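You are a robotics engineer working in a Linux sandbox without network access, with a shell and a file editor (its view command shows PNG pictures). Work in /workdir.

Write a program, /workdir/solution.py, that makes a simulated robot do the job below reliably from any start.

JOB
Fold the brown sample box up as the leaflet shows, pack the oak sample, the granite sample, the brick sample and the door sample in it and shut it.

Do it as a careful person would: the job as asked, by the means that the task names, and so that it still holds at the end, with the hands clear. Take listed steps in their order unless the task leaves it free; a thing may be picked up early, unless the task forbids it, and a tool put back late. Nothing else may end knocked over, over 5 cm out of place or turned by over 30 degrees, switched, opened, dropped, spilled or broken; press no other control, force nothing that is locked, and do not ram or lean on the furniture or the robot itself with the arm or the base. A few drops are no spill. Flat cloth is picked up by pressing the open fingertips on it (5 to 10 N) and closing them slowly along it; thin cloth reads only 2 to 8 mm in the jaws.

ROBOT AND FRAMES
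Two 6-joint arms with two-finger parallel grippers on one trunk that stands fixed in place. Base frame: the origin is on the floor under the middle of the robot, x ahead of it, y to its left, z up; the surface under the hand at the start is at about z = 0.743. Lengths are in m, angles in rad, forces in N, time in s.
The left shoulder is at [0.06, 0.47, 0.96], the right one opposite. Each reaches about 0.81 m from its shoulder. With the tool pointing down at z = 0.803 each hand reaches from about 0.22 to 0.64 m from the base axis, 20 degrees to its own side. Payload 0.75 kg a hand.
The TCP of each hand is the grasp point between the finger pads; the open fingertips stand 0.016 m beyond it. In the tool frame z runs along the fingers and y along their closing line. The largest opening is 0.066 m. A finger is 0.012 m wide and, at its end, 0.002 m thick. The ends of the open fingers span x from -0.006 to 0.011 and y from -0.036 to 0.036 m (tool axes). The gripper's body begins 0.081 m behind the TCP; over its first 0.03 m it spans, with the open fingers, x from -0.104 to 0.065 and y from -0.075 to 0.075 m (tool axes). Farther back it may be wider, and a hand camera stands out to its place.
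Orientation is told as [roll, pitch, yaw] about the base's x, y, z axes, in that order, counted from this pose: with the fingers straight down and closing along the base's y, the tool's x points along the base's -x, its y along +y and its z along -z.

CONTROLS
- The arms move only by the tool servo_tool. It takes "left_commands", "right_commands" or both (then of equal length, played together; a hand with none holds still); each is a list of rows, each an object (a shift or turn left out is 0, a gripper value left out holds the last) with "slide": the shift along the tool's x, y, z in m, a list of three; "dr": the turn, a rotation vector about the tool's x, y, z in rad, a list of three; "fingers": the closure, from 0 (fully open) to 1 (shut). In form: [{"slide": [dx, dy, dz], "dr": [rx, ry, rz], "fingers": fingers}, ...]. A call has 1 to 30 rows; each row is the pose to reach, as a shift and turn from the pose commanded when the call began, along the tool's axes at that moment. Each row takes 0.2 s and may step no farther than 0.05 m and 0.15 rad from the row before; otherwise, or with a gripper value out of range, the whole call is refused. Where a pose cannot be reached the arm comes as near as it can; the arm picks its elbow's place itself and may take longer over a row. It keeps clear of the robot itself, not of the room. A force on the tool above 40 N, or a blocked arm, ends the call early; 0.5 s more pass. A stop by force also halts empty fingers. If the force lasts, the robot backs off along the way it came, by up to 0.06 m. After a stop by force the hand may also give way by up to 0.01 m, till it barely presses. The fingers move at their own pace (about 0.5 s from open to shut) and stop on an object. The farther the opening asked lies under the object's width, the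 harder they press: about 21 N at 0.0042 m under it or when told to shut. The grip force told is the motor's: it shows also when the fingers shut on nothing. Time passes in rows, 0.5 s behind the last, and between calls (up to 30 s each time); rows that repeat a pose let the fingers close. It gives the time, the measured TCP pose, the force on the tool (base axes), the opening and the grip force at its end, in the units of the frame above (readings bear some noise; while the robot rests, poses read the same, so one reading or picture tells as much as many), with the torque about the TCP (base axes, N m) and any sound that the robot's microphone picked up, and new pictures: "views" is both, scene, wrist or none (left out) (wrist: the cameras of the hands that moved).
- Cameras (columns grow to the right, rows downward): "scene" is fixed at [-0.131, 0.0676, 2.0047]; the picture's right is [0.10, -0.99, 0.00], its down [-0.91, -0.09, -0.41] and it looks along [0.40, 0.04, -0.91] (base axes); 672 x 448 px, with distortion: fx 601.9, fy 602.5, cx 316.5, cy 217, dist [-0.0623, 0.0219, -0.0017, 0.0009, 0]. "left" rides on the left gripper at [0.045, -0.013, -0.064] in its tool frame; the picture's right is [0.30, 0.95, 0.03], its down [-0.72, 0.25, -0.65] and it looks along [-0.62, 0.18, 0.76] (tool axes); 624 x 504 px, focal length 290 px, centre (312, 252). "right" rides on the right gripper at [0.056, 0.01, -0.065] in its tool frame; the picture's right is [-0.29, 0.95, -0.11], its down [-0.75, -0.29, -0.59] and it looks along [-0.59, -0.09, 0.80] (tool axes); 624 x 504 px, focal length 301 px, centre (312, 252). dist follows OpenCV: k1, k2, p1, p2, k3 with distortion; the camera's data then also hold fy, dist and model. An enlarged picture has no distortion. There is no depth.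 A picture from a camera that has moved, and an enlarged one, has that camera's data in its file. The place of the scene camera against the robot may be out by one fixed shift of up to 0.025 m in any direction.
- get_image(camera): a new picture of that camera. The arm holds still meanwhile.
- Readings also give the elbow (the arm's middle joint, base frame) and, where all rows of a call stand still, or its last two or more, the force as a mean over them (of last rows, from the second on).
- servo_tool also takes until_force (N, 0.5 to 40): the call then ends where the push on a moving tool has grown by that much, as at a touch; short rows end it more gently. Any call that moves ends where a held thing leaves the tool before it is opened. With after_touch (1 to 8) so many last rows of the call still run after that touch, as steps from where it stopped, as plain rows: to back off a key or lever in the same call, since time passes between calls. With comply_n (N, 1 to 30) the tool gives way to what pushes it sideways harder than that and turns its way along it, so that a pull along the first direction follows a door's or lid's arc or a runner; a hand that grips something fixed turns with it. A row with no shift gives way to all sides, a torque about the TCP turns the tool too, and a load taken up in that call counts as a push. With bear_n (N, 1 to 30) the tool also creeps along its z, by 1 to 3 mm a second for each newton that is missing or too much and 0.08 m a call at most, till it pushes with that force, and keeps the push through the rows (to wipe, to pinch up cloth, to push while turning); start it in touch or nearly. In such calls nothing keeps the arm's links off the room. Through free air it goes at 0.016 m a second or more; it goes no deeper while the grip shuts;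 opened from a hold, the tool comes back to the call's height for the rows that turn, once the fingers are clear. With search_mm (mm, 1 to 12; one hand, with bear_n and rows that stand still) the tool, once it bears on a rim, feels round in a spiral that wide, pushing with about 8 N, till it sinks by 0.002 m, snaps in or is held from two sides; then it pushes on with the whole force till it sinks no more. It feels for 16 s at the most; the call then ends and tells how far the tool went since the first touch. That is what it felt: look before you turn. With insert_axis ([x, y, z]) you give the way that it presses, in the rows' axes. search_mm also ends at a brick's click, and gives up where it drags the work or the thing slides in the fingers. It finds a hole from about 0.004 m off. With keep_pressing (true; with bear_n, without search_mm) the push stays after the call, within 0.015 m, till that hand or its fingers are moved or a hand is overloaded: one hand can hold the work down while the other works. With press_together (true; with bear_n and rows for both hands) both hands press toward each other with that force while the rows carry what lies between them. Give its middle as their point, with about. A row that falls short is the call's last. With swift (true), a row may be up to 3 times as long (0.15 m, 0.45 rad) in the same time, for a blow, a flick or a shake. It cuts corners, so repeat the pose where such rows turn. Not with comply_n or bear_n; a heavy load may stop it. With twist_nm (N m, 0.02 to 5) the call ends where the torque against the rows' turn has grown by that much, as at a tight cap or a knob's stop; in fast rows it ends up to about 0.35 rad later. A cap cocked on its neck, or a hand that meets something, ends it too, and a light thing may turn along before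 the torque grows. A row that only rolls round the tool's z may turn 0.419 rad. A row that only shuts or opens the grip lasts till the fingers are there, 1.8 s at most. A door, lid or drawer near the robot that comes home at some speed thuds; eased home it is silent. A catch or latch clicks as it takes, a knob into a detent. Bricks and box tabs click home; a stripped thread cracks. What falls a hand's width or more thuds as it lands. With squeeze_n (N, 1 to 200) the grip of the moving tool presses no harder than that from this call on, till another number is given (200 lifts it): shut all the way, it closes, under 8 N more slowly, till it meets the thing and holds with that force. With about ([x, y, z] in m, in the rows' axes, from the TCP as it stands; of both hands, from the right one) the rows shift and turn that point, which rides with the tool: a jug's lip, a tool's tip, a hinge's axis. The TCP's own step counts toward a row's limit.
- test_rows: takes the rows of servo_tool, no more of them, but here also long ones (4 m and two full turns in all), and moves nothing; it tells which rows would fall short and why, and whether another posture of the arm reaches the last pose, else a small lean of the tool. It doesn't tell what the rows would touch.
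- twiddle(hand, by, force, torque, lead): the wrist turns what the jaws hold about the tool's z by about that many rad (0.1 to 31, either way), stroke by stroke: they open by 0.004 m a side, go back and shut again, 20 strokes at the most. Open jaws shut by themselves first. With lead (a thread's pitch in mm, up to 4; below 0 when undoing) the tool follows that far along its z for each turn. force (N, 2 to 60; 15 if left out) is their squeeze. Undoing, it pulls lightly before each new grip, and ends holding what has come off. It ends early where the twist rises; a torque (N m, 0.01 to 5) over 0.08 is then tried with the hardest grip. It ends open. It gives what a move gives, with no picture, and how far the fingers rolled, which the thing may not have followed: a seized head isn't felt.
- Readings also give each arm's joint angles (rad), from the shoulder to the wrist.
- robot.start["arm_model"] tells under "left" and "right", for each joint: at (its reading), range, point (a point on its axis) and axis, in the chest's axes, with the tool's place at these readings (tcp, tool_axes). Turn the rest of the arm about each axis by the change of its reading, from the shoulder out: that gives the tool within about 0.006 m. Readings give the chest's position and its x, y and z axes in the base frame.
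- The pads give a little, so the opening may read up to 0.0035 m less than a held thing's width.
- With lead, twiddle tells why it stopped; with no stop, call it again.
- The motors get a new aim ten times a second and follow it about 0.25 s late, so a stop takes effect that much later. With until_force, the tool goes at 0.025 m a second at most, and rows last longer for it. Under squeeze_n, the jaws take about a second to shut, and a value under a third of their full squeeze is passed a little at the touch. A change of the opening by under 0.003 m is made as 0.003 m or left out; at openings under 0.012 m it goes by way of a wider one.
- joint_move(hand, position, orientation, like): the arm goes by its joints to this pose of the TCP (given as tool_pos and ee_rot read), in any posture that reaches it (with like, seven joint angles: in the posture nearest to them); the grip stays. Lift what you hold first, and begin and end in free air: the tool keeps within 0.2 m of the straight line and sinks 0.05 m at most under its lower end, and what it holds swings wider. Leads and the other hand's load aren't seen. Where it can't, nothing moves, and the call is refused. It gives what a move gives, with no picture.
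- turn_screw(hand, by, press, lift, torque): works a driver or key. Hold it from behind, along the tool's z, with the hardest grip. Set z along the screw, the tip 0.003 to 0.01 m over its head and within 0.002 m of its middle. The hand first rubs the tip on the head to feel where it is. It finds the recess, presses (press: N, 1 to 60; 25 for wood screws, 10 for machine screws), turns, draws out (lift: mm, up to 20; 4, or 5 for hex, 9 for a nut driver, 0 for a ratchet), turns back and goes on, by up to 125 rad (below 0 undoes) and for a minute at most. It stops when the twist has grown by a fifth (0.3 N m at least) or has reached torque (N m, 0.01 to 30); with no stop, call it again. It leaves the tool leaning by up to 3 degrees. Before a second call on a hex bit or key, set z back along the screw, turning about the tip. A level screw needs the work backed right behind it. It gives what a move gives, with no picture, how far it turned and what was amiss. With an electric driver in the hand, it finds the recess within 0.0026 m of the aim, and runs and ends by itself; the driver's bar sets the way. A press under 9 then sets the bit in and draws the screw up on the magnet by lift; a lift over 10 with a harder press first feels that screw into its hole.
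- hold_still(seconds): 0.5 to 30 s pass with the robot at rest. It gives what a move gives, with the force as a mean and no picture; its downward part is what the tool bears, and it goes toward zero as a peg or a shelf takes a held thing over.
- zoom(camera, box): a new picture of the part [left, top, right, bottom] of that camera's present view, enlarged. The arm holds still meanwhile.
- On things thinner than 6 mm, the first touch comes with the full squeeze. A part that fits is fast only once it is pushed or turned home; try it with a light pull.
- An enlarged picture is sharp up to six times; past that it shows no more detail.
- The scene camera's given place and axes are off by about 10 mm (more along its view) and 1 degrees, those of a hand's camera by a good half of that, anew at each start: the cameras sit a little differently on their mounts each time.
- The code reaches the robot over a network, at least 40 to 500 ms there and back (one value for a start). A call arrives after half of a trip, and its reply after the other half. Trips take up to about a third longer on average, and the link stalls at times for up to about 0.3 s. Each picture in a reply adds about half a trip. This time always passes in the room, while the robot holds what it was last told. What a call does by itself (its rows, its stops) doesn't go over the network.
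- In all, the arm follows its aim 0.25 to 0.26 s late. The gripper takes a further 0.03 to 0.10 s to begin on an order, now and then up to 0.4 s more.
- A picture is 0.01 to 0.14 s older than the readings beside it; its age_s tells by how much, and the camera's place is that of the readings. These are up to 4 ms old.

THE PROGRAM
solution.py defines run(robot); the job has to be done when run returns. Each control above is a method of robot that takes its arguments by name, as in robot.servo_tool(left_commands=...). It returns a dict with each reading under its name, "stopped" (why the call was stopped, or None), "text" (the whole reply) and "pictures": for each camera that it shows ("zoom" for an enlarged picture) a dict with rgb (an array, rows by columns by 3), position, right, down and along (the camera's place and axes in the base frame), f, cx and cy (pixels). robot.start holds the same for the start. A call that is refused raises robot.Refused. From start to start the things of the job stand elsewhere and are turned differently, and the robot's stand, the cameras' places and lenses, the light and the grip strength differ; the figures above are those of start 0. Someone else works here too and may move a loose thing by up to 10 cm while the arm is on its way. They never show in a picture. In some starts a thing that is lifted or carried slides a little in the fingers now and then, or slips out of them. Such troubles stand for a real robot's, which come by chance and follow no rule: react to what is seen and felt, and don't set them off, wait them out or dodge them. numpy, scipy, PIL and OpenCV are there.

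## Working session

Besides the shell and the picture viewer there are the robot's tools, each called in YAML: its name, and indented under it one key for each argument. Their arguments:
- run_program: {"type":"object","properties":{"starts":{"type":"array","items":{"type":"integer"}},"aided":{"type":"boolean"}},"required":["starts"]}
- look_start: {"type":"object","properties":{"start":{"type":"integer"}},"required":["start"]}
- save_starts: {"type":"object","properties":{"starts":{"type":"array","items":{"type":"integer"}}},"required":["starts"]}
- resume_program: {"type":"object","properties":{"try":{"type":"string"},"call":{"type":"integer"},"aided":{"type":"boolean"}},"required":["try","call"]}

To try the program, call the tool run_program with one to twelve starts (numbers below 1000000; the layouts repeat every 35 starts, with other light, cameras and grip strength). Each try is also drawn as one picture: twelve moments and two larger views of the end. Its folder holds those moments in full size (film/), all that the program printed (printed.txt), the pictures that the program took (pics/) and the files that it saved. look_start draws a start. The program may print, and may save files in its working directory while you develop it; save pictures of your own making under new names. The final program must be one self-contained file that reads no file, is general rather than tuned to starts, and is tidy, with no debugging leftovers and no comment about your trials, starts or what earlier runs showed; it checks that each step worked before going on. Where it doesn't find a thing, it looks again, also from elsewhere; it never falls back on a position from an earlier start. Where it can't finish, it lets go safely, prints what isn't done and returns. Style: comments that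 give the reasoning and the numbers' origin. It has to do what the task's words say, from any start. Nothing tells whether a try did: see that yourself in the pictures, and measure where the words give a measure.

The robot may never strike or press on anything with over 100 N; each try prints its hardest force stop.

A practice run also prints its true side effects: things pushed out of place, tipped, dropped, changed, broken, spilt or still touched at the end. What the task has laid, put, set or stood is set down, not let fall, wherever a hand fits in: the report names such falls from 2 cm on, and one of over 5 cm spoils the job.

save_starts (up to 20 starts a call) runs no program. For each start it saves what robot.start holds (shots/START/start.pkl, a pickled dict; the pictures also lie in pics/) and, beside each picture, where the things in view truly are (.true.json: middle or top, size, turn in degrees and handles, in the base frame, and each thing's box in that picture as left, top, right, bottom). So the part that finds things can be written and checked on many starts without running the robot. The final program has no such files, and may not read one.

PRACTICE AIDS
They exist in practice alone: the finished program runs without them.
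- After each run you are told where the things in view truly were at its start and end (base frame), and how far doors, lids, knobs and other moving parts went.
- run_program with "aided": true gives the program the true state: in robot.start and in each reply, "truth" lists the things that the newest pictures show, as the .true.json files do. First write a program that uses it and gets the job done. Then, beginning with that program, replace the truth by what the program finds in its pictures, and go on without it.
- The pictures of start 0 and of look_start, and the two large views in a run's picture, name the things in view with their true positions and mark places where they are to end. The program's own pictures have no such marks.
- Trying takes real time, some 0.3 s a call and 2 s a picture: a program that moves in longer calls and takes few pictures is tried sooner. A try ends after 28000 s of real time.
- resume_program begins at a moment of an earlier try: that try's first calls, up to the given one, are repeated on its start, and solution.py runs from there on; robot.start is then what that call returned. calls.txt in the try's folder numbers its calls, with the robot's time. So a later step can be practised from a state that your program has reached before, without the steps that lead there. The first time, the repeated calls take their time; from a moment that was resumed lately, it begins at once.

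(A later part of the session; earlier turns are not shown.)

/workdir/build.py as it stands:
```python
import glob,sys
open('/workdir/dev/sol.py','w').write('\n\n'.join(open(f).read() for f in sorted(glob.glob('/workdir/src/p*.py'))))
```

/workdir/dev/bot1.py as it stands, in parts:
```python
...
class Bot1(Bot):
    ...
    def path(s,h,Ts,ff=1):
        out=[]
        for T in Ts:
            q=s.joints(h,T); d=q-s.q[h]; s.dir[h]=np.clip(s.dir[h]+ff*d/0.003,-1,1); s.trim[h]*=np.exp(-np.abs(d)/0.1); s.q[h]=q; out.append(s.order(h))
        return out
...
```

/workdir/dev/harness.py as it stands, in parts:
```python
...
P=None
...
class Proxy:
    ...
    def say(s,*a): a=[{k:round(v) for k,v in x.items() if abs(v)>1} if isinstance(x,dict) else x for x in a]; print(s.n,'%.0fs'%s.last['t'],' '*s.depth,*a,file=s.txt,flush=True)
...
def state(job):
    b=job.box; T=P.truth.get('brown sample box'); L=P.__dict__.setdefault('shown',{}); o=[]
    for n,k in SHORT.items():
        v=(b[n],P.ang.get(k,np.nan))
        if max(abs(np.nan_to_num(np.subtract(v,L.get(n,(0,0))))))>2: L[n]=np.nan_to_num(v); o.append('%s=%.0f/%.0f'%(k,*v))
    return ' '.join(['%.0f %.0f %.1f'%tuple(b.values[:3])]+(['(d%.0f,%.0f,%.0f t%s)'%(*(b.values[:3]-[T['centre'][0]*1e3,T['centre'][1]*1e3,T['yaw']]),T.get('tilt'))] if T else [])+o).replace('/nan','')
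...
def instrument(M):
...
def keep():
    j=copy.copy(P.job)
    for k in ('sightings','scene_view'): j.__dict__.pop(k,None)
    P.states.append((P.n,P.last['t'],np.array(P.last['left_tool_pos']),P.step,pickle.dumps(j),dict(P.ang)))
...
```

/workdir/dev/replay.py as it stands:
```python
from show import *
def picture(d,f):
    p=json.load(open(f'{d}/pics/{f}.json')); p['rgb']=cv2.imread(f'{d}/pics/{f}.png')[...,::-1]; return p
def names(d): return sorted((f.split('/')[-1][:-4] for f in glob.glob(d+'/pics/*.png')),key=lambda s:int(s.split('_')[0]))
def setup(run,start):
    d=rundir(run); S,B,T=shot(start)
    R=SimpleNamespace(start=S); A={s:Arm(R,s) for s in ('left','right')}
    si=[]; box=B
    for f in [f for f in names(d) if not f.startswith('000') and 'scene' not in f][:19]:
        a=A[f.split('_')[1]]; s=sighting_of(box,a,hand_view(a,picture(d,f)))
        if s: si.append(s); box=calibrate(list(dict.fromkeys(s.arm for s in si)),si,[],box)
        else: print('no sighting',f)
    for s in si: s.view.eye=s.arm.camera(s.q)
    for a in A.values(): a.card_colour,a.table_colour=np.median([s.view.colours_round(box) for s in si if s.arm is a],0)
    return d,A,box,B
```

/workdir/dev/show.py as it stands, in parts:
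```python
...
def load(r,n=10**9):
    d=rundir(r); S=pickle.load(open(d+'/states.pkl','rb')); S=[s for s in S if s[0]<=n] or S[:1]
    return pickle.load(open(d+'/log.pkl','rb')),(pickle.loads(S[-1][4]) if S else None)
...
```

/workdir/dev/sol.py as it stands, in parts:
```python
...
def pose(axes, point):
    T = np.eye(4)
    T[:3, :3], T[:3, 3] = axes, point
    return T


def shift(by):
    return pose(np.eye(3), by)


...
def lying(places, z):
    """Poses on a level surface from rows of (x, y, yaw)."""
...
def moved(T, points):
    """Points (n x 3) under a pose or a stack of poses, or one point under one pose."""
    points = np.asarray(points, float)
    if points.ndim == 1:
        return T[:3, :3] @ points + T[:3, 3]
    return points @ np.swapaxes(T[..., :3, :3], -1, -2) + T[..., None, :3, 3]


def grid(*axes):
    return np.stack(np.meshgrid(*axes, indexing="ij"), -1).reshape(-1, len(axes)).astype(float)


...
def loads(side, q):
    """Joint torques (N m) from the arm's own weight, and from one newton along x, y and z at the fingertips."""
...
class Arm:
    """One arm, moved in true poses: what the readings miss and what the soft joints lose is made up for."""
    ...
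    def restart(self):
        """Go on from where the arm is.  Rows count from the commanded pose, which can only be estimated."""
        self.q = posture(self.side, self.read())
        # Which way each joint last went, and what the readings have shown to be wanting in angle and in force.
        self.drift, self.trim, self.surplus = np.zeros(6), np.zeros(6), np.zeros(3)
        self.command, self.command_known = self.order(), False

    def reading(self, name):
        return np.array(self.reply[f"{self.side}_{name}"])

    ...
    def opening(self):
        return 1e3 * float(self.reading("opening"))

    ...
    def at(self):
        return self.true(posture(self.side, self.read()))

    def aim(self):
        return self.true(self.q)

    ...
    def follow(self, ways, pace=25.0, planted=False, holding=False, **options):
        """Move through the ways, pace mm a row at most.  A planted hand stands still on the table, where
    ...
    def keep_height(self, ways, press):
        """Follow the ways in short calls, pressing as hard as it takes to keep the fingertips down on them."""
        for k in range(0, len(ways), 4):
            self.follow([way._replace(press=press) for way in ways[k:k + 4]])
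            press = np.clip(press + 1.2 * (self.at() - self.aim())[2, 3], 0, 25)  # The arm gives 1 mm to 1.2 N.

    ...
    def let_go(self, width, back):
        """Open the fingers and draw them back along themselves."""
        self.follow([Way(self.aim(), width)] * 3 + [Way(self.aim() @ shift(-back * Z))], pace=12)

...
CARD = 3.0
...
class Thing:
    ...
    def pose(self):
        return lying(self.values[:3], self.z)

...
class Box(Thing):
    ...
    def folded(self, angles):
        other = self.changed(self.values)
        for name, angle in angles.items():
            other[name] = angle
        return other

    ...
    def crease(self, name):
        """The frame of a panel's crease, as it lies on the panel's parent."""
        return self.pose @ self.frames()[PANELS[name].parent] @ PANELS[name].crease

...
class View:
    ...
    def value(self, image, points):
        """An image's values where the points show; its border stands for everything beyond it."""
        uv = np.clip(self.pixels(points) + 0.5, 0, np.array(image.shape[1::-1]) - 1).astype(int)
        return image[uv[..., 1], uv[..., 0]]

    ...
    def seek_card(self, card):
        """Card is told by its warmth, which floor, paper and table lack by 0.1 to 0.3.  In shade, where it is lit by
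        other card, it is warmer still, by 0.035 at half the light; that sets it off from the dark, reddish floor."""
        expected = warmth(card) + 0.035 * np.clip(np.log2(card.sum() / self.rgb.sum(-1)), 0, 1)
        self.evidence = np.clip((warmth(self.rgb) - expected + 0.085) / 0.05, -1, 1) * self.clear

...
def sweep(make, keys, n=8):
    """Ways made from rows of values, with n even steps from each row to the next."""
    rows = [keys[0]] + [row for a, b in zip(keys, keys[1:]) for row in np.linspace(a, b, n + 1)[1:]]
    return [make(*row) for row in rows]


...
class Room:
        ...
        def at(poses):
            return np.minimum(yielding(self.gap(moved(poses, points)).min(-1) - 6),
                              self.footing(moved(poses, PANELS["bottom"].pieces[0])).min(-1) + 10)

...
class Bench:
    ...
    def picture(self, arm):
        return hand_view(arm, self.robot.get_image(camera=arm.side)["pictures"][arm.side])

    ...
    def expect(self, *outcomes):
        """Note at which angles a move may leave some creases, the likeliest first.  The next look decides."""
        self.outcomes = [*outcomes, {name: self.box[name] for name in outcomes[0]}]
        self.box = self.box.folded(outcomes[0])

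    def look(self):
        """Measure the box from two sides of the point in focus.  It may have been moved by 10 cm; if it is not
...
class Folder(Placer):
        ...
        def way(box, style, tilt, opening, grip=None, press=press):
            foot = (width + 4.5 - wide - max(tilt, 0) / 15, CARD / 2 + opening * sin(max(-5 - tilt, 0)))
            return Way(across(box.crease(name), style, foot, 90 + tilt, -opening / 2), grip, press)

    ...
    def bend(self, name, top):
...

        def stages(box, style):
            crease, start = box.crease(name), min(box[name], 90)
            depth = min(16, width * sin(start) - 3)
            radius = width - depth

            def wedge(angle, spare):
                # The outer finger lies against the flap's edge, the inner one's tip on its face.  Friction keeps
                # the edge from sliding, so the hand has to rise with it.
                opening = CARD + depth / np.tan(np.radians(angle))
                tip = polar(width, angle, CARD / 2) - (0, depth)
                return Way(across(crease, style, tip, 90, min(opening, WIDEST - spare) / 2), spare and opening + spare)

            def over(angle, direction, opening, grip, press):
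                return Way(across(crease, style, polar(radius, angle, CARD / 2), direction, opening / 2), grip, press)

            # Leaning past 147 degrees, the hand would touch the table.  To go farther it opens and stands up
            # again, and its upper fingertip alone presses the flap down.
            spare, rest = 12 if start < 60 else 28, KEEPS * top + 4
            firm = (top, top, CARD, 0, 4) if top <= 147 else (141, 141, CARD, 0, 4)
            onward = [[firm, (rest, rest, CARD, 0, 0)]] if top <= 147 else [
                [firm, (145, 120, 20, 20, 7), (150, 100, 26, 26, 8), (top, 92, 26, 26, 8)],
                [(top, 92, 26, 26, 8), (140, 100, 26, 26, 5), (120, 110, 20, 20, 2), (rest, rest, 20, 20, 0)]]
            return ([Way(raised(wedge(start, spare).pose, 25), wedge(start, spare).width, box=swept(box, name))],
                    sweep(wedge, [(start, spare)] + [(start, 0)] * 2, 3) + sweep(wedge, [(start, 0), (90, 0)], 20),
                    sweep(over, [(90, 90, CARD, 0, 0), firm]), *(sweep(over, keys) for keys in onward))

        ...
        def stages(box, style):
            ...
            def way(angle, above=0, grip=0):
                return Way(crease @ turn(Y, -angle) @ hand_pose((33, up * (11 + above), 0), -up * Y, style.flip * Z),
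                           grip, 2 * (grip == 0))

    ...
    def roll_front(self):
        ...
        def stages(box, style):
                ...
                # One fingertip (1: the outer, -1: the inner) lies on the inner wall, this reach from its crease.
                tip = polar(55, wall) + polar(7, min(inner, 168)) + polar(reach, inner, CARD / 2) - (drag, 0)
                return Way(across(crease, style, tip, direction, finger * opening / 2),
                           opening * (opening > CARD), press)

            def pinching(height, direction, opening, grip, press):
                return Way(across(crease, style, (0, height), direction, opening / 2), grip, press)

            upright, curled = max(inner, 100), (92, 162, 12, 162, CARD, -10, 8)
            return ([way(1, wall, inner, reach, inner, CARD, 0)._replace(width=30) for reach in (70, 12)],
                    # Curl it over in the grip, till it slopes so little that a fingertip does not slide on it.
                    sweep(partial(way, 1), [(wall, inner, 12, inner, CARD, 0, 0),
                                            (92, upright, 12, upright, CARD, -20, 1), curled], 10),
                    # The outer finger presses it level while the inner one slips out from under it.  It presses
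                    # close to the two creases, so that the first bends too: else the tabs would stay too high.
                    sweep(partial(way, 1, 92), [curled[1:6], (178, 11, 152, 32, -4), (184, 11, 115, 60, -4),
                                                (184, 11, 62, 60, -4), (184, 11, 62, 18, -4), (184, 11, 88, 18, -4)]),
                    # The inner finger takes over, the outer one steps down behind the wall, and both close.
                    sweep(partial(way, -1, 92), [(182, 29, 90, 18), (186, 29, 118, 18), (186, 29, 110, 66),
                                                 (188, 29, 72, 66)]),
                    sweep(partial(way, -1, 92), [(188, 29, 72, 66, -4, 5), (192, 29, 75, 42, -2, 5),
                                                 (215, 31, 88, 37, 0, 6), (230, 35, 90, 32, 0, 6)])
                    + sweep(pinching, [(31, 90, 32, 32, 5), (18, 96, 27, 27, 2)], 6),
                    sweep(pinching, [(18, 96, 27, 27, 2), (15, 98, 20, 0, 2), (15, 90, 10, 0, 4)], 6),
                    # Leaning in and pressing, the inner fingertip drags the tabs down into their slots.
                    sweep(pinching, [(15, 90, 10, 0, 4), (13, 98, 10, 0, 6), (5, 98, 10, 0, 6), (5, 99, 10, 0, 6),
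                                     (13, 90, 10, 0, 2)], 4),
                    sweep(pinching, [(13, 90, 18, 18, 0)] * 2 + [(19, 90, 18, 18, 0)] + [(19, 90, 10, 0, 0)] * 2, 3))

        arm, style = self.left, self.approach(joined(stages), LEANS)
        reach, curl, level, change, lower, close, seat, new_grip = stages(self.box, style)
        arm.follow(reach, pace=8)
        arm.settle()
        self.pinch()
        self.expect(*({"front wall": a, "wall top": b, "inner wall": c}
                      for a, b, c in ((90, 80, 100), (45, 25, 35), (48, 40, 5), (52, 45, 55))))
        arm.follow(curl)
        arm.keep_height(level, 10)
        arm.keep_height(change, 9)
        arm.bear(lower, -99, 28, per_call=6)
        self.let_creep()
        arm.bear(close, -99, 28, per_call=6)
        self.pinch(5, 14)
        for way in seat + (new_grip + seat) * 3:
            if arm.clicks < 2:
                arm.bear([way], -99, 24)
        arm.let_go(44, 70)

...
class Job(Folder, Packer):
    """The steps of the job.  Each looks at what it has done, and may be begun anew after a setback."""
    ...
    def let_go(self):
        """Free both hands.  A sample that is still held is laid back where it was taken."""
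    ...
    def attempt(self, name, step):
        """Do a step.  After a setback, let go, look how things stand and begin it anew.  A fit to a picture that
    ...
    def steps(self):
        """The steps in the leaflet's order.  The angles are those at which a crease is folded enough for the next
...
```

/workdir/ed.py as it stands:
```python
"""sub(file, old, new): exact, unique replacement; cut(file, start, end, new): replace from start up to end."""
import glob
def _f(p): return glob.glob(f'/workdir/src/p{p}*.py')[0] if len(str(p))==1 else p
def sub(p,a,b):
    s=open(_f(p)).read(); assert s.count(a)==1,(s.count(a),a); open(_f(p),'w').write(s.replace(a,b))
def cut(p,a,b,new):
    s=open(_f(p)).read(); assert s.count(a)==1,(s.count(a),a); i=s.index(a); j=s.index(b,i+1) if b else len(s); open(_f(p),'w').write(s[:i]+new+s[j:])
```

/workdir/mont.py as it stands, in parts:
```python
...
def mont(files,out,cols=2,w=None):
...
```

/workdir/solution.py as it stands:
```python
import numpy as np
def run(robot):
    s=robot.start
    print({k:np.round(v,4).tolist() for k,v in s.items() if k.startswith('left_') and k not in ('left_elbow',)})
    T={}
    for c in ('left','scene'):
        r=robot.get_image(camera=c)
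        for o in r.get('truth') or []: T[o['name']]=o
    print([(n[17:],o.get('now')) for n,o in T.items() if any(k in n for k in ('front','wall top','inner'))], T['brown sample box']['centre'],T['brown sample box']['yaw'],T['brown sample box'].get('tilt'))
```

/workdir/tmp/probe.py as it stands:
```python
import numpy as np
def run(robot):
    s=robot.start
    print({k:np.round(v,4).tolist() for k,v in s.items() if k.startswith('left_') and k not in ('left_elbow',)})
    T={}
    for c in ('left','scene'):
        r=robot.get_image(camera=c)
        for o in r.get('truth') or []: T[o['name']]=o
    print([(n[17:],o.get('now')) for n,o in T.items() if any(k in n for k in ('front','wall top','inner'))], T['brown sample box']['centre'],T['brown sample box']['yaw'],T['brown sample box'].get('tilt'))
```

View /workdir/tmp/o.png

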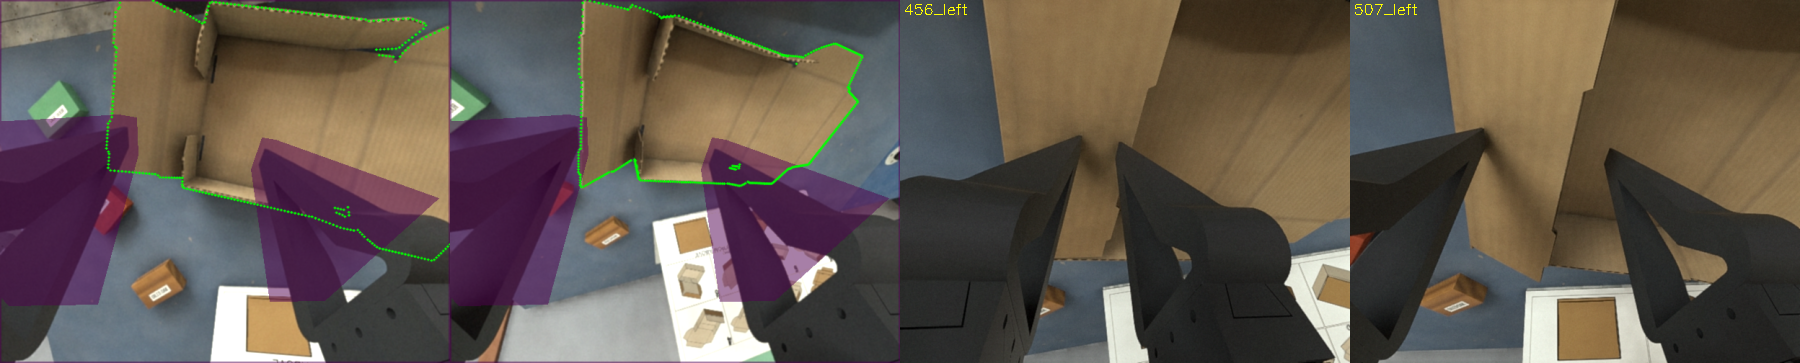

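```bash
cd /workdir && sed -n 1,110p src/p4_vision.py; grep -n -A22 "^def lid_rise\|^def in_place\|^def measure" src/p5_finding.py | cut -d- -f2- | cut -c1-125
```

```text
# ----------------------------------------------------------------------------------------------------------- vision

# One open finger in the hand's frame, with some margin, as it shows in the hand cameras.
FINGER = np.array([(x, y, z) for half, thick, z in ((10, 5, 3), (29, 22, -60))
                   for x in (3 - half, 3 + half) for y in (-2.5, thick)], float)
# The robot's platform, from the pictures and from where the robot refuses to go: front edge, top and underside.
PLATFORM_FRONT, PLATFORM_TOP, PLATFORM_UNDER = 178.0, 837.0, 773.0


def warmth(rgb):
    """By how much a colour is more yellow than blue."""
    return rgb @ np.float32((0.5, 1, -1.5)) / rgb.sum(-1)


class View:
    """A picture and where it was taken.  `evidence` tells for each pixel whether it shows the thing sought (1),
    something else (-1) or nothing of use (0)."""

    def __init__(self, picture, eye):
        self.lens = {key: value for key, value in picture.items() if key != "rgb"}
        self.eye = eye
        # The added 6 grey levels keep the colour of nearly black pixels from being noise.
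        self.rgb = cv2.GaussianBlur(np.asarray(picture["rgb"], np.float32), (0, 0), 0.7) + 6
        self.clear = np.pad(np.ones(np.subtract(self.rgb.shape[:2], 4), np.float32), 2)
        self.evidence = np.zeros_like(self.clear)

    def pixels(self, points):
        P = (points - self.eye[:3, 3]) @ self.eye[:3, :3]
        x, y = (P[..., k] / np.maximum(P[..., 2], 3) for k in (0, 1))
        if self.lens.get("dist") is not None:
            k1, k2, p1, p2, k3 = self.lens["dist"]
            r = np.minimum(x * x + y * y, 2)
            gain = 1 + r * (k1 + r * (k2 + r * k3))
            x, y = x * gain + 2 * p1 * x * y + p2 * (r + 2 * x * x), y * gain + p1 * (r + 2 * y * y) + 2 * p2 * x * y
        f = self.lens["f"]
        return np.stack([self.lens["cx"] + f * x, self.lens["cy"] + self.lens.get("fy", f) * y], -1) - 0.5

    def value(self, image, points):
        """An image's values where the points show; its border stands for everything beyond it."""
        uv = np.clip(self.pixels(points) + 0.5, 0, np.array(image.shape[1::-1]) - 1).astype(int)
        return image[uv[..., 1], uv[..., 0]]

    def covered_by(self, solid):
        return cv2.fillConvexPoly(np.zeros_like(self.clear), cv2.convexHull(self.pixels(solid).astype(np.int32)), 1)

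    def hide(self, solid):
        self.clear *= 1 - self.covered_by(solid)

    def rays(self):
        """The direction in which each pixel looks, distortion aside."""
        rows, columns = np.indices(self.clear.shape) + 0.5
        return np.dstack([columns - self.lens["cx"], rows - self.lens["cy"],
                          np.full(rows.shape, self.lens["f"])]) @ self.eye[:3, :3].T

    def hide_platform(self):
        rays = self.rays()
        for height in (PLATFORM_TOP, PLATFORM_UNDER):
            reach = (height - self.eye[2, 3]) / np.minimum(rays[..., 2], -1e-3)
            self.clear[self.eye[0, 3] + reach * rays[..., 0] < PLATFORM_FRONT + 8] = 0  # The camera's error.

    def colours_round(self, box):
        """The colours of the card and of the table: the warmest and the coldest that are common near the box."""
        around = moved(box.pose, grid(range(-180, 181, 10), range(-220, 341, 10), [CARD]))
        around = around[self.value(self.clear, around) > 0]
        if len(around) < 100:
            raise Setback("the box is out of sight")
        colours = self.value(self.rgb, around)[np.argsort(self.value(warmth(self.rgb), around))]
        return [np.median(colours[int(a * len(colours)):int(b * len(colours))], 0)
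                for a, b in ((0.8, 0.9), (0.02, 0.1))]

    def seek_card(self, card):
        """Card is told by its warmth, which floor, paper and table lack by 0.1 to 0.3.  In shade, where it is lit by
        other card, it is warmer still, by 0.035 at half the light; that sets it off from the dark, reddish floor."""
        expected = warmth(card) + 0.035 * np.clip(np.log2(card.sum() / self.rgb.sum(-1)), 0, 1)
        self.evidence = np.clip((warmth(self.rgb) - expected + 0.085) / 0.05, -1, 1) * self.clear

    def seek_samples(self, table, z):
        """Against the table's colour, oak and brick are 0.9 or more redder and the door 0.3 greener, in logarithms
        of the channels' ratios.  The granite is only 0.3 redder, hardly more than a shadow, but it has speckles
        under 6 mm wide all over.  They are lighter by 0.1 to 0.3, where the camera's grain makes 0.03 at most."""
        def closed(image, mm):
            size = 2 * int(mm * self.lens["f"] / (self.eye[2, 3] - z) / 2) + 1
            return cv2.morphologyEx(image.astype(np.float32), cv2.MORPH_CLOSE,
                                    cv2.getStructuringElement(cv2.MORPH_ELLIPSE, (size, size)))

        tint, light = np.log(self.rgb / table), np.log(self.rgb.sum(-1) + 120)  # The 120 tame the grain in shadow.
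        red, green = tint @ (1, 0, -1), tint @ (-0.5, 1, -0.5)
        speckles = light + closed(-light, 6)
        speckled = -closed(-closed(speckles * self.clear, 12), 12)  # Single specks and lines drop out.
        unlike = np.maximum.reduce([red / 0.6, green / 0.18, speckled / 0.08 + np.minimum(red, 0.4) / 0.75])
        self.evidence = np.clip(2.5 * (closed(unlike * self.clear, 12) - 1), -1, 1) * self.clear


class Outline:
    """Points on the outline that a thing shows to a camera, each bound to the edge on which it lies."""

    def __init__(self, view, thing, spacing):
        solids, eye = thing.solids(), moved(inv(thing.pose), view.eye[:3, 3])
        corners = np.concatenate(solids)
        # The thing is cast from the camera on the table, which works for corners behind the lens as well.
        cast = eye[:2] + (corners[:, :2] - eye[:2]) * (eye[2] / np.maximum(eye[2] - corners[:, 2:], 5))
        covered, first, found = np.zeros((1600, 1600), np.uint8), 0, []
        for solid in solids:
            hull = first + cv2.convexHull(cast[first:first + len(solid)].astype(np.float32), returnPoints=False)[:, 0]
            cv2.fillConvexPoly(covered, np.round(cast[hull] + 800).astype(np.int32), 1)
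            for a, b in zip(hull, np.roll(hull, -1)):
                n = int(min(norm(corners[b] - corners[a]), norm(cast[b] - cast[a])) / spacing + 0.3)
                found += [(a, b, (k + 0.5) / n) for k in range(n)]
            first += len(solid)
        a, b, share = np.array(found).T
59:def measure(views, box, unsure, reach, swing):
    """Fit the box to the views.  One unsure crease may be at any angle; several are near their given ones."""
    def agreement(other, name):
        return (match(views, other, other.values[None, :3], 2.5)[0]
                + sum(contrast(view, other.part(name)) for view in views))

    def fitted(other, reaches):
        # Any folded crease may have given a little, but a new angle is taken only if it shows to 1 degree.
        fit = refine(views, other, np.r_[5, 5, 2, 6 * (abs(other.values[3:]) > 3)], (1, 0.003), reaches)
        unclear = np.diag(inv(fit.information))[3:len(other.values)] > 1
        fit.thing.values[3:][unclear] = other.values[3:][unclear]
        return fit

    box = search(views, box, reach, swing, 7 + reach / 40, 2 + swing / 30)
    for near in (len(unsure) > 1, True):
        rough = fitted(search(views, box, 15, 4, 2.5, 0.8), (20, 10, 4))
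        box = rough.thing
        for name in unsure:
            least = -12 if name.endswith("ear") else 0
            angles = np.maximum(box[name] + np.arange(-8, 8.1), least) if near else np.arange(least, 130, 3)
            box = max((box.folded({name: angle}) for angle in angles), key=lambda other: agreement(other, name))
    fine = fitted(box, (4, 3))
    return fine if fine.share > rough.share - 0.1 else rough  # Contrast can draw a panel to another one's edge.
-
84:def in_place(view, box):
    """The share of the box's outline in sight that is within 7 mm of where it should be."""
    outline = Outline(view, box, 4)
    inside, outside = (view.value(view.evidence, moved(box.pose, outline.points(box) + d * outline.outward))
                       for d in (-7, 7))
    return (np.sum((inside > 0) & (outside < 0)) + 5) / (np.count_nonzero(inside * outside) + 5)


92:def lid_rise(views, box):
    """By how many degrees a nearly shut lid rises toward the front.  That hardly shows in the outline, so it is
    the angle at which the print on the lid agrees best between two views, a shift of up to 8 mm aside."""
    def print_in(view, points):
        shade = np.log(view.value(view.rgb[..., 0], points))
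        clear = cv2.erode(view.value(view.clear, points), np.ones((9, 9)))
        return clear * np.clip(cv2.GaussianBlur(shade, (0, 0), 1) - cv2.GaussianBlur(shade, (0, 0), 3), -0.1, 0.1)

    def agreement(rise):
        points = moved(box.pose @ box.folded({"back wall": 89, "lid": 91 - rise}).frames()["lid"], on_lid)
        first, second = (print_in(view, points) for view in views[-2:])
        return cv2.matchTemplate(first, second[8:-8, 8:-8], cv2.TM_CCORR_NORMED).max()

    on_lid = grid(range(-85, 85), range(142, 282), [0]).reshape(170, 140, 3)
    return max(range(-8, 36), key=agreement)


def find_leaflet(views, z):
    """The leaflet is where its white margins, its four dark brown drawings and the table before it agree best
    with the pictures.  Its points are given as (up the sheet, to the left)."""
    white = np.r_[grid([7], range(-195, 196, 30)), grid(range(30, 291, 37), (-199, 199)),
                  grid((20, 50, 85, 182), (-180, -60, 92))]
    brown = np.concatenate([at + grid((-12, 12), (-20, 20)) for at in ((58, 148), (52, 24), (50, -124), (215, 148))])
```

```bash
cd /workdir && cat > tmp/e.py <<'E'
from ed import *
sub(5,'''def lid_rise(views, box):''','''def fold_beyond(view, crease):
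    """How far out from its crease the top of the standing front wall shows: where card gives way to table."""
    out = np.arange(-25, 45)
    card = view.value(view.evidence, moved(crease, grid(out, range(-80, 81, 4), [55]))).reshape(len(out), -1).sum(1)
    return out[np.convolve(card, np.repeat((-1, 1), 4), "valid").argmax()] + 3.5


def lid_rise(views, box):''')
E
PYTHONPATH=. python3 tmp/e.py; cat >> dev/harness.py <<'E'
def spy(M):
    """Pictures with truth all through the roll."""
    roll=M.Job.roll_front; follow=M.Arm.follow
    def peek(job):
        a=job.left; v=job.picture(a); v.seek_card(a.card_colour); T=P.truth; o=a.opening()
        b=T['brown sample box']; true=M.lying([b['centre'][0]*1e3,b['centre'][1]*1e3,b['yaw']],job.box.z)
        if P.off is None: P.off=job.box.pose@M.inv(true); P.crease=job.box.crease('front wall')
        C=M.inv(P.crease); loc=lambda n:M.moved(C@P.off,np.array(T['brown sample box '+n]['centre'])*1e3)[0]
        tips=M.moved(C@a.at(),[[0,o/2,0],[0,-o/2,0]])[:,::2]
        if P.flip is None: P.flip=1 if tips[0,0]>tips[1,0] else -1
        tips=tips[::P.flip]; aim=M.moved(C@a.aim(),[0,0,0])[::2]
        P.say('spy %.0f %.0f %.0f'%tuple(P.ang.get(k,-1) for k in ('fw','wt','iw')),'foot %.0f top %.0f seen %.0f'%(M.moved(C@P.off@true,[0,-81.5,0])[0],loc('wall top'),M.fold_beyond(v,P.crease)),'out',tips[0].round(),'in',tips[1].round(),'dz %.0f F %.0f'%(tips.mean(0)[1]-aim[1],a.reading('ft_force')[2]),'t%s'%b.get('tilt'))
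    def f(a,ways,*x,**k):
        follow(a,ways,*x,**k)
        if P.__dict__.get('rolling') and sys._getframe(1).f_code.co_name in ('roll_front','keep_height','bear'):
            P.count+=1
            if P.count<=3 or P.count%EVERY==0 and P.count<32: peek(P.job)
    def r(job):
        P.rolling,P.off,P.flip,P.count=True,None,None,0
        try: return roll(job)
        finally: P.rolling=False
    M.Job.roll_front=r; M.Arm.follow=f
EVERY=2
def adopt(M,run,step,box,until=99,prepare=None):
    """Go on from a moment of an unaided try, with the calibration of a logged try on the same start."""
    instrument(M)
    def go(robot):
        global P; P=Proxy(robot)
        P.job=pickle.loads([s for s in pickle.load(open(f'/workdir/runs/{run}/states.pkl','rb')) if s[3]==step][0][4])
        for a in (P.job.left,P.job.right): a.reply=robot.start; a.restart()
        P.job.box.values[:3]=box[0]; P.job.box=P.job.box.folded(box[1]); P.step=step
        try:
            if prepare: prepare(P.job)
            P.job.look()
            for P.step,(_,f) in list(enumerate(P.job.steps()))[step:until]: keep(); P.job.attempt(_,f)
            P.say('DONE',state(P.job))
        except Exception: P.say('FAILED',traceback.format_exc()[-600:])
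        finally:
            for n in ('log','states','meas'): pickle.dump(getattr(P,n),open(n+'.pkl','wb'))
    return go
E
cat > tmp/stub198.py <<'E'
import sys; sys.path.insert(0,'/workdir/dev')
import sol, harness
run=harness.adopt(sol,'098_start198',7,((372,290,-7),{'front wall':35,'wall top':55,'inner wall':2}),8,lambda j:j.expect({'front wall':35,'wall top':55,'inner wall':2}))
harness.spy(sol)
def once(job,name,step):
    try: step()
    except sol.Setback: job.let_go(); job.look()
sol.Job.attempt=once
E
python3 build.py; cp tmp/stub198.py solution.py
```

```text
(no output)
```

resume_program:
  try: "096_start198"
  call: 434
  aided: true

```text
start 198: the program ran to its end; ended at 1106 s after 63 calls; force stops 1, the hardest at 40 N; side effects: none; picture: runs/101_start198/film.png
truly, at the start (base frame, m): brown sample box middle [0.365, 0.257, 0.742], turned -4.0 degrees; oak sample middle [0.632, 0.121, 0.751], turned 130.0 degrees; brown sample box inside top [0.365, 0.259, 0.743], turned -4.0 degrees; granite sample middle [0.482, -0.074, 0.75], turned -89.0 degrees; brick sample middle [0.515, 0.035, 0.75], turned -38.0 degrees; door sample middle [0.367, -0.043, 0.75], turned 127.0 degrees; brown sample box front wall middle [0.358, 0.148, 0.742], turned to -0.0 degrees (shut 90.0, open 0.0); brown sample box wall top middle [0.356, 0.117, 0.742], turned to -0.0 degrees (shut 90.0, open 0.0); brown sample box inner wall middle [0.354, 0.087, 0.742], turned to -0.0 degrees (shut 90.0, open 0.0); brown sample box right front ear middle [0.482, 0.141, 0.742], turned to -0.0 degrees (shut 90.0, open 0.0); brown sample box right side middle [0.489, 0.248, 0.742], turned to 0.0 degrees (shut 90.0, open 0.0); brown sample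 box left front ear middle [0.234, 0.158, 0.742], turned to -0.0 degrees (shut 90.0, open 0.0); brown sample box left side middle [0.241, 0.265, 0.742], turned to 0.0 degrees (shut 90.0, open 0.0); brown sample box back wall middle [0.373, 0.366, 0.742], turned to -0.0 degrees (shut 90.0, open 0.0); brown sample box right back ear middle [0.496, 0.356, 0.742], turned to 0.0 degrees (shut 90.0, open 0.0); brown sample box left back ear middle [0.249, 0.373, 0.742], turned to 0.0 degrees (shut 90.0, open 0.0)
truly, at the end (base frame, m): brown sample box middle [0.382, 0.356, 0.742], turned -8.0 degrees; oak sample middle [0.632, 0.121, 0.751], turned 130.0 degrees; brown sample box inside top [0.383, 0.358, 0.743], turned -8.0 degrees; granite sample middle [0.482, -0.074, 0.75], turned -89.0 degrees; brick sample middle [0.515, 0.035, 0.75], turned -38.0 degrees; door sample middle [0.367, -0.043, 0.75], turned 127.0 degrees; brown sample box inner wall middle [0.364, 0.22, 0.799], turned to 2.4 degrees (shut 90.0, open 0.0); brown sample box wall top middle [0.365, 0.226, 0.769], turned to 52.2 degrees (shut 90.0, open 0.0); brown sample box left front ear middle [0.302, 0.284, 0.772], turned to 82.6 degrees (shut 90.0, open 0.0); brown sample box front wall middle [0.368, 0.251, 0.754], turned to 25.7 degrees (shut 90.0, open 0.0); brown sample box right front ear middle [0.441, 0.266, 0.772], turned to 83.2 degrees (shut 90.0, open 0.0); brown sample box left side middle [0.284, 0.369, 0.77], turned to 84.8 degrees (shut 90.0, open 0.0); brown sample box right side middle [0.481, 0.343, 0.77], turned to 84.8 degrees (shut 90.0, open 0.0); brown sample box left back ear middle [0.294, 0.476, 0.769], turned to -9.4 degrees (shut 90.0, open 0.0); brown sample box back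 wall middle [0.397, 0.465, 0.742], turned to -0.2 degrees (shut 90.0, open 0.0); brown sample box right back ear middle [0.5, 0.449, 0.769], turned to -10.1 degrees (shut 90.0, open 0.0)
truly, parts that move: brown sample box front wall turns from 90 (shut) to 0 (open) degrees: -0 at the start, -0 to 83.8 on the way, 25.7 at the end; brown sample box wall top turns from 90 (shut) to 0 (open) degrees: -0 at the start, -0 to 95.3 on the way, 52.2 at the end; brown sample box inner wall turns from 90 (shut) to 0 (open) degrees: -0 at the start, -0.9 to 10.1 on the way, 2.4 at the end; brown sample box right front ear turns from 90 (shut) to 0 (open) degrees: -0 at the start, -0 to 87.9 on the way, 83.2 at the end; brown sample box right side turns from 90 (shut) to 0 (open) degrees: 0 at the start, 0 to 89.9 on the way, 84.8 at the end; brown sample box left front ear turns from 90 (shut) to 0 (open) degrees: -0 at the start, -0 to 89.3 on the way, 82.6 at the end; brown sample box left side turns from 90 (shut) to 0 (open) degrees: 0 at the start, 0 to 89.9 on the way, 84.8 at the end; brown sample box back wall turns from 90 (shut) to 0 (open) degrees: -0 at the start, -0.7 to -0 on the way, -0.2 at the end
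```

```bash
cd /workdir && cat $(ls -d runs/1*| tail -1)/log.txt | cut -c1-150
```

```text
6 1019s  look 377 286 -8.3 (d4,-2,-1 t0) fw=49/52 wt=50/48 rs=84/85 ls=83/84 rfe=82/84 lfe=84/83 rbe=-11/-10 lbe=-10/-9 n509 0.91 F6
6 1019s  lock_front 
6 1019s   roll_front 
6 1019s    choose [377. 286.  -8.] 0 -1 lee 25
8 1026s    in_place 0.73
11 1030s    spy 52 48 1 foot -0 top 33 seen 36 out [46. 64.] in [17. 58.] dz 0 F 2 t0
15 1039s    spy 60 94 6 foot -21 top 3 seen -0 out [-7. 56.] in [-7. 55.] dz -5 F 12 t0
17 1040s    spy 62 94 6 foot -21 top 1 seen -0 out [-9. 57.] in [-15.  42.] dz -4 F 8 t0
19 1042s    spy 66 91 5 foot -21 top -2 seen -2 out [-13.  58.] in [-27.  32.] dz -1 F 4 t0
22 1046s    spy 64 88 5 foot -22 top -1 seen 0 out [-13.  59.] in [-63.  31.] dz 2 F 1 t0
25 1050s    spy 58 95 5 foot -23 top 3 seen 8 out [-11.  56.] in [-67.  77.] dz -2 F 7 t0
28 1053s    spy 44 50 1 foot -57 top -18 seen -18 out [-15.  55.] in [-36.  66.] dz -2 F 0 t0
31 1056s    spy 42 47 -0 foot -61 top -20 seen -16 out [-16.  56.] in [-34.  58.] dz -1 F -2 t0
34 1059s    spy 45 47 0 foot -62 top -23 seen -8 out [-19.  51.] in [-36.  48.] dz -9 F -2 t0
37 1062s    spy 49 48 1 foot -63 top -27 seen -12 out [-2. 69.] in [-35.  54.] dz -1 F -3 t0
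40 1064s    spy 49 48 1 foot -63 top -27 seen -20 out [32. 61.] in [-33.  54.] dz -0 F 1 t0
43 1067s    spy 44 47 1 foot -63 top -22 seen -10 out [29. 34.] in [-33.  54.] dz 0 F 1 t0
46 1071s    spy 42 46 1 foot -63 top -21 seen -14 out [ 4. 35.] in [-37.  43.] dz -5 F -2 t0
49 1075s    spy 42 46 1 foot -63 top -21 seen -16 out [-2. 27.] in [-35.  28.] dz -4 F 1 t0
52 1078s    spy 22 59 2 foot -62 top -9 seen 40 out [ 0. 17.] in [-27.  15.] dz -1 F 5 t0
56 1092s    spy 13 77 2 foot -64 top -10 seen 22 out [-7. 13.] in [-10.  13.] dz -1 F 2 t0
58 1094s    SETBACK in roll_front the fingers have not got hold of the card
58 1094s  let_go 
63 1106s  look 388 354 -8.9 (d6,-2,-1 t0) fw=27/26 wt=20/52 iw=34/2 n471 0.91 F13
63 1106s  DONE 388 354 -8.9 (d6,-2,-1 t0)
```

```bash
cd /workdir && cp tmp/probe.py solution.py
```

```text
(no output)
```

resume_program:
  try: "096_start198"
  call: 394
  aided: true

```text
start 198: the program ran to its end; ended at 945 s after 2 calls; force stops 0; side effects: sample box inner is still touched; picture: runs/102_start198/film.png
truly, at the start (base frame, m): brown sample box middle [0.365, 0.257, 0.742], turned -4.0 degrees; oak sample middle [0.632, 0.121, 0.751], turned 130.0 degrees; brown sample box inside top [0.365, 0.259, 0.743], turned -4.0 degrees; granite sample middle [0.482, -0.074, 0.75], turned -89.0 degrees; brick sample middle [0.515, 0.035, 0.75], turned -38.0 degrees; door sample middle [0.367, -0.043, 0.75], turned 127.0 degrees; brown sample box front wall middle [0.358, 0.148, 0.742], turned to -0.0 degrees (shut 90.0, open 0.0); brown sample box wall top middle [0.356, 0.117, 0.742], turned to -0.0 degrees (shut 90.0, open 0.0); brown sample box inner wall middle [0.354, 0.087, 0.742], turned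 to -0.0 degrees (shut 90.0, open 0.0); brown sample box right front ear middle [0.482, 0.141, 0.742], turned to -0.0 degrees (shut 90.0, open 0.0); brown sample box right side middle [0.489, 0.248, 0.742], turned to 0.0 degrees (shut 90.0, open 0.0); brown sample box left front ear middle [0.234, 0.158, 0.742], turned to -0.0 degrees (shut 90.0, open 0.0); brown sample box left side middle [0.241, 0.265, 0.742], turned to 0.0 degrees (shut 90.0, open 0.0); brown sample box back wall middle [0.373, 0.366, 0.742], turned to -0.0 degrees (shut 90.0, open 0.0); brown sample box right back ear middle [0.496, 0.356, 0.742], turned to 0.0 degrees (shut 90.0, open 0.0); brown sample box left back ear middle [0.249, 0.373, 0.742], turned to 0.0 degrees (shut 90.0, open 0.0)
truly, at the end (base frame, m): brown sample box middle [0.364, 0.255, 0.742], turned -8.0 degrees; oak sample middle [0.632, 0.121, 0.751], turned 130.0 degrees; brown sample box inside top [0.364, 0.257, 0.743], turned -8.0 degrees; granite sample middle [0.482, -0.074, 0.75], turned -89.0 degrees; brick sample middle [0.515, 0.035, 0.75], turned -38.0 degrees; door sample middle [0.367, -0.043, 0.75], turned 127.0 degrees; brown sample box inner wall middle [0.358, 0.207, 0.786], turned to 12.4 degrees (shut 90.0, open 0.0); brown sample box wall top middle [0.354, 0.178, 0.796], turned to 97.7 degrees (shut 90.0, open 0.0); brown sample box front wall middle [0.353, 0.175, 0.77], turned to 90.5 degrees (shut 90.0, open 0.0); brown sample box left side middle [0.269, 0.268, 0.77], turned to 90.2 degrees (shut 90.0, open 0.0); brown sample box right side middle [0.46, 0.243, 0.77], turned to 90.2 degrees (shut 90.0, open 0.0); brown sample box back wall middle [0.379, 0.364, 0.742], turned to 0.0 degrees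 (shut 90.0, open 0.0); brown sample box left back ear middle [0.278, 0.375, 0.769], turned to -9.5 degrees (shut 90.0, open 0.0); brown sample box right back ear middle [0.479, 0.348, 0.769], turned to -10.2 degrees (shut 90.0, open 0.0); brown sample box lid middle [0.392, 0.467, 0.742], turned to -0.0 degrees (shut 90.0, open 0.0); brown sample box left lid wing middle [0.281, 0.485, 0.742], turned to 0.7 degrees (shut 90.0, open 0.0)
truly, parts that move: brown sample box front wall turns from 90 (shut) to 0 (open) degrees: -0 at the start, -0.2 to 91.2 on the way, 90.5 at the end; brown sample box wall top turns from 90 (shut) to 0 (open) degrees: -0 at the start, -0 to 97.7 on the way, 97.7 at the end; brown sample box inner wall turns from 90 (shut) to 0 (open) degrees: -0 at the start, -1.9 to 12.4 on the way, 12.4 at the end; brown sample box right front ear turns from 90 (shut) to 0 (open) degrees: -0 at the start, -23 to 141 on the way, 91.2 at the end; brown sample box right side turns from 90 (shut) to 0 (open) degrees: 0 at the start, 0 to 146.1 on the way, 90.2 at the end; brown sample box left front ear turns from 90 (shut) to 0 (open) degrees: -0 at the start, -21.8 to 140.1 on the way, 91.4 at the end; brown sample box left side turns from 90 (shut) to 0 (open) degrees: 0 at the start, 0 to 145.6 on the way, 90.2 at the end; brown sample box back wall turns from 90 (shut) to 0 (open) degrees: -0 at the start, -2 to 0.1 on the way, 0 at the end
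{'left_tool_pos': [0.3749, 0.2218, 0.7958], 'left_ee_rot': [-1.11, 0.004, -0.05], 'left_ft_force': [2.5, -1.5, 5.5], 'left_torque': [-0.3, 0.07, -0.01], 'left_opening': 0.0293, 'left_grasp_force': 3.6, 'left_joint angles': [0.211, 0.639, 0.0, 2.145, 1.545, 1.087, -1.166]}
[('inner wall', 12.4), ('wall top', 97.7), ('front wall', 90.5), ('left front ear', 91.4), ('right front ear', 91.2)] [0.364, 0.255, 0.742] -8.0 0
```

```bash
cd /workdir && cat > tmp/e.py <<'E'
from ed import *
sub('a','''        def stages(box, style):
            crease, wall = box.crease("front wall"), box["front wall"]
''','''        def stages(box, style, slip=0):
            crease, wall = box.crease("front wall") @ shift(slip * X), box["front wall"]
''')
cut('a','''            upright, curled = max(inner, 100)''','''                    sweep(partial(way, -1, 92), [(188, 29, 72, 66, -4, 5)''','''            upright, curled, stride = max(inner, 100), (92, 162, 12, 162, CARD, -10, 8), np.clip(18 - slip, 6, 26)
            return ([way(1, wall, inner, reach, inner, CARD, 0)._replace(width=30) for reach in (70, 12)],
                    # Curl it over in the grip, till it slopes so little that a fingertip does not slide on it.  Only
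                    # then is the wall's foot pressed down, or it would stick before it is under the wall's top.
                    sweep(partial(way, 1), [(wall, inner, 12, inner, CARD, 0, 0),
                                            *((92, a, 12, a, CARD, -22, 0) for a in (upright, 162)), curled], 10),
                    # The outer finger presses it level while the inner one slips out from under it.  It presses
                    # close to the two creases, so that the first bends too: else the tabs would stay too high.
                    sweep(partial(way, 1, 92), [curled[1:6], (178, 11, 152, 32, -4), (184, 11, 115, 60, -4),
                                                (184, 11, 62, 60, -4), (184, 11, 62, 18, -4), (184, 11, 78, 18, -4)]),
                    # The inner finger takes over, the outer one steps down behind the wall, and both close.
                    sweep(partial(way, 1, 92, 184, 11 + slip), [(78, stride), (88, stride)], 3)
                    + sweep(partial(way, -1, 92), [(182, 29, 90, stride), (186, 29, 118, stride), (186, 29, 110, 66),
                                                   (188, 29, 72, 66)]),
''')
sub('a','''        reach, curl, level, change, lower, close, seat, new_grip = stages(self.box, style)
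''','''        reach, curl, level = stages(self.box, style)[:3]
''')
sub('a','''        arm.keep_height(level, 10)
''','''        arm.keep_height(level, 10)
        # The card may have slid out under the fingertip meanwhile.  If not, its fold lies 4 mm out from the crease.
        view = self.picture(arm)
        view.seek_card(arm.card_colour)
        slip = fold_beyond(view, arm.at() @ inv(arm.aim()) @ self.box.crease("front wall")) - 4
        change, lower, close, seat, new_grip = stages(self.box, style, slip)[3:]
''')
E
cat ed.py; PYTHONPATH=. python3 tmp/e.py; python3 build.py; grep -n -A62 "def roll_front" dev/sol.py | sed -n 15,45p | cut -d- -f2-
```

```text
"""sub(file, old, new): exact, unique replacement; cut(file, start, end, new): replace from start up to end."""
import glob
def _f(p): return glob.glob(f'/workdir/src/p{p}*.py')[0] if len(str(p))==1 else p
def sub(p,a,b):
    s=open(_f(p)).read(); assert s.count(a)==1,(s.count(a),a); open(_f(p),'w').write(s.replace(a,b))
def cut(p,a,b,new):
    s=open(_f(p)).read(); assert s.count(a)==1,(s.count(a),a); i=s.index(a); j=s.index(b,i+1) if b else len(s); open(_f(p),'w').write(s[:i]+new+s[j:])

            upright, curled, stride = max(inner, 100), (92, 162, 12, 162, CARD, -10, 8), np.clip(18 - slip, 6, 26)
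            return ([way(1, wall, inner, reach, inner, CARD, 0)._replace(width=30) for reach in (70, 12)],
                    # Curl it over in the grip, till it slopes so little that a fingertip does not slide on it.  Only
                    # then is the wall's foot pressed down, or it would stick before it is under the wall's top.
                    sweep(partial(way, 1), [(wall, inner, 12, inner, CARD, 0, 0),
                                            *((92, a, 12, a, CARD, -22, 0) for a in (upright, 162)), curled], 10),
                    # The outer finger presses it level while the inner one slips out from under it.  It presses
                    # close to the two creases, so that the first bends too: else the tabs would stay too high.
                    sweep(partial(way, 1, 92), [curled[1:6], (178, 11, 152, 32, -4), (184, 11, 115, 60, -4),
                                                (184, 11, 62, 60, -4), (184, 11, 62, 18, -4), (184, 11, 78, 18, -4)]),
                    # The inner finger takes over, the outer one steps down behind the wall, and both close.
                    sweep(partial(way, 1, 92, 184, 11 + slip), [(78, stride), (88, stride)], 3)
                    + sweep(partial(way, -1, 92), [(182, 29, 90, stride), (186, 29, 118, stride), (186, 29, 110, 66),
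                                                   (188, 29, 72, 66)]),
                    sweep(partial(way, -1, 92), [(188, 29, 72, 66, -4, 5), (192, 29, 75, 42, -2, 5),
                                                 (215, 31, 88, 37, 0, 6), (230, 35, 90, 32, 0, 6)])
                    + sweep(pinching, [(31, 90, 32, 32, 5), (18, 96, 27, 27, 2)], 6),
                    sweep(pinching, [(18, 96, 27, 27, 2), (15, 98, 20, 0, 2), (15, 90, 10, 0, 4)], 6),
                    # Leaning in and pressing, the inner fingertip drags the tabs down into their slots.
                    sweep(pinching, [(15, 90, 10, 0, 4), (13, 98, 10, 0, 6), (5, 98, 10, 0, 6), (5, 99, 10, 0, 6),
                                     (13, 90, 10, 0, 2)], 4),
                    sweep(pinching, [(13, 90, 18, 18, 0)] * 2 + [(19, 90, 18, 18, 0)] + [(19, 90, 10, 0, 0)] * 2, 3))

        arm, style = self.left, self.approach(joined(stages), LEANS)
        reach, curl, level = stages(self.box, style)[:3]
        arm.follow(reach, pace=8)
        arm.settle()
        self.pinch()
        self.expect(*({"front wall": a, "wall top": b, "inner wall": c}
                      for a, b, c in ((90, 80, 100), (45, 25, 35), (48, 40, 5), (52, 45, 55))))
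```

```bash
cd /workdir && cp tmp/sol_096.py solution.py && awk 'NR>=800 {printf "%s:%d:%s ", $1, $2, substr($4,1,1)} END {print ""}' runs/096_start192/calls.txt; cat > dev/d.py <<'E'
from replay import *
d='runs/096_start192/pics/'
G=[l.split()[0] for l in open('runs/096_start192/calls.txt') if 'get_image' in l]
N=[n for n in names('runs/096_start192') if not n.startswith('000')]
M=dict(zip(N[::-1],G[::-1])); N=N[-42:]; print([(n,M[n]) for n in N])
mont([d+f'{n}.png' for n in N[:30]],'tmp/o.png',6,320)
E
./py dev/d.py
```

```text
800:1994:g 801:1996:s 802:1997:s 803:1999:s 804:2001:s 805:2004:s 806:2010:s 807:2017:s 808:2017:g 809:2021:s 810:2021:g 811:2036:s 812:2042:s 813:2042:g 814:2044:s 815:2046:s 816:2048:s 817:2051:s 818:2055:s 819:2062:s 820:2068:s 821:2071:s 822:2071:g 823:2075:s 824:2076:g 825:2086:s 826:2092:s 827:2094:s 828:2094:g 829:2096:s 830:2097:s 831:2099:s 832:2102:s 833:2104:s 834:2111:s 835:2116:s 836:2116:g 837:2121:s 838:2122:g 839:2126:s 840:2126:g 841:2128:s 842:2134:s 843:2135:s 844:2135:j 845:2142:s 846:2147:s 847:2148:g 848:2149:s 849:2151:s 850:2152:s 851:2155:s 852:2156:s 853:2158:s 854:2159:s 855:2162:s 856:2169:s 857:2175:s 858:2176:s 859:2177:j 860:2183:s 861:2190:s 862:2193:s 863:2194:g 864:2195:s 865:2197:s 866:2198:s 867:2203:s 868:2204:s 869:2206:s 870:2208:s 871:2211:s 872:2217:s 873:2222:s 874:2222:g 875:2227:s 876:2227:g 877:2233:s 878:2234:s 879:2235:j 880:2241:s 881:2241:g 882:2243:s 883:2244:s 884:2246:s 885:2249:s 886:2250:s 887:2252:s 888:2255:s 889:2260:s 890:2261:s 891:2262:j 892:2269:s 893:2272:s 894:2272:g 895:2274:s 896:2276:s 897:2278:s 898:2284:s 899:2285:s 900:2287:s 901:2289:s 902:2291:s 903:2296:s 904:2296:g 905:2302:s 906:2302:g 907:2309:s 908:2311:s 909:2314:s 910:2316:s 911:2318:s 912:2323:s 913:2323:g 914:2329:s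 915:2329:g 916:2335:s 917:2336:s 918:2337:j 919:2341:s 920:2341:g 921:2349:s 922:2352:s 923:2352:g 924:2359:s 925:2365:s 926:2365:g 927:2370:s 928:2373:s 929:2374:j 930:2378:s 931:2378:g 932:2383:s 933:2383:g 934:2389:s 935:2391:s 936:2391:g 937:2396:s 938:2396:g 939:2401:s 940:2402:g 941:2407:s 942:2407:g 943:2412:s 944:2414:s 945:2415:g 946:2420:s 947:2420:g 948:2425:s 949:2425:g 950:2430:s 951:2430:g 952:2436:s 
[('814_left', '751'), ('816_left', '753'), ('818_left', '755'), ('842_left', '778'), ('844_left', '780'), ('846_left', '782'), ('848_left', '784'), ('858_left', '794'), ('860_left', '796'), ('865_left', '800'), ('873_left', '808'), ('875_left', '810'), ('878_left', '813'), ('887_left', '822'), ('889_left', '824'), ('894_left', '828'), ('902_left', '836'), ('904_left', '838'), ('906_left', '840'), ('913_right', '847'), ('929_left', '863'), ('941_left', '874'), ('943_left', '876'), ('948_right', '881'), ('961_left', '894'), ('971_left', '904'), ('973_left', '906'), ('981_left', '913'), ('983_left', '915'), ('988_right', '920'), ('991_right', '923'), ('994_right', '926'), ('999_left', '931'), ('1001_left', '933'), ('1004_left', '936'), ('1006_left', '938'), ('1008_left', '940'), ('1010_left', '942'), ('1013_left', '945'), ('1015_left', '947'), ('1017_left', '949'), ('1019_left', '951')]
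```

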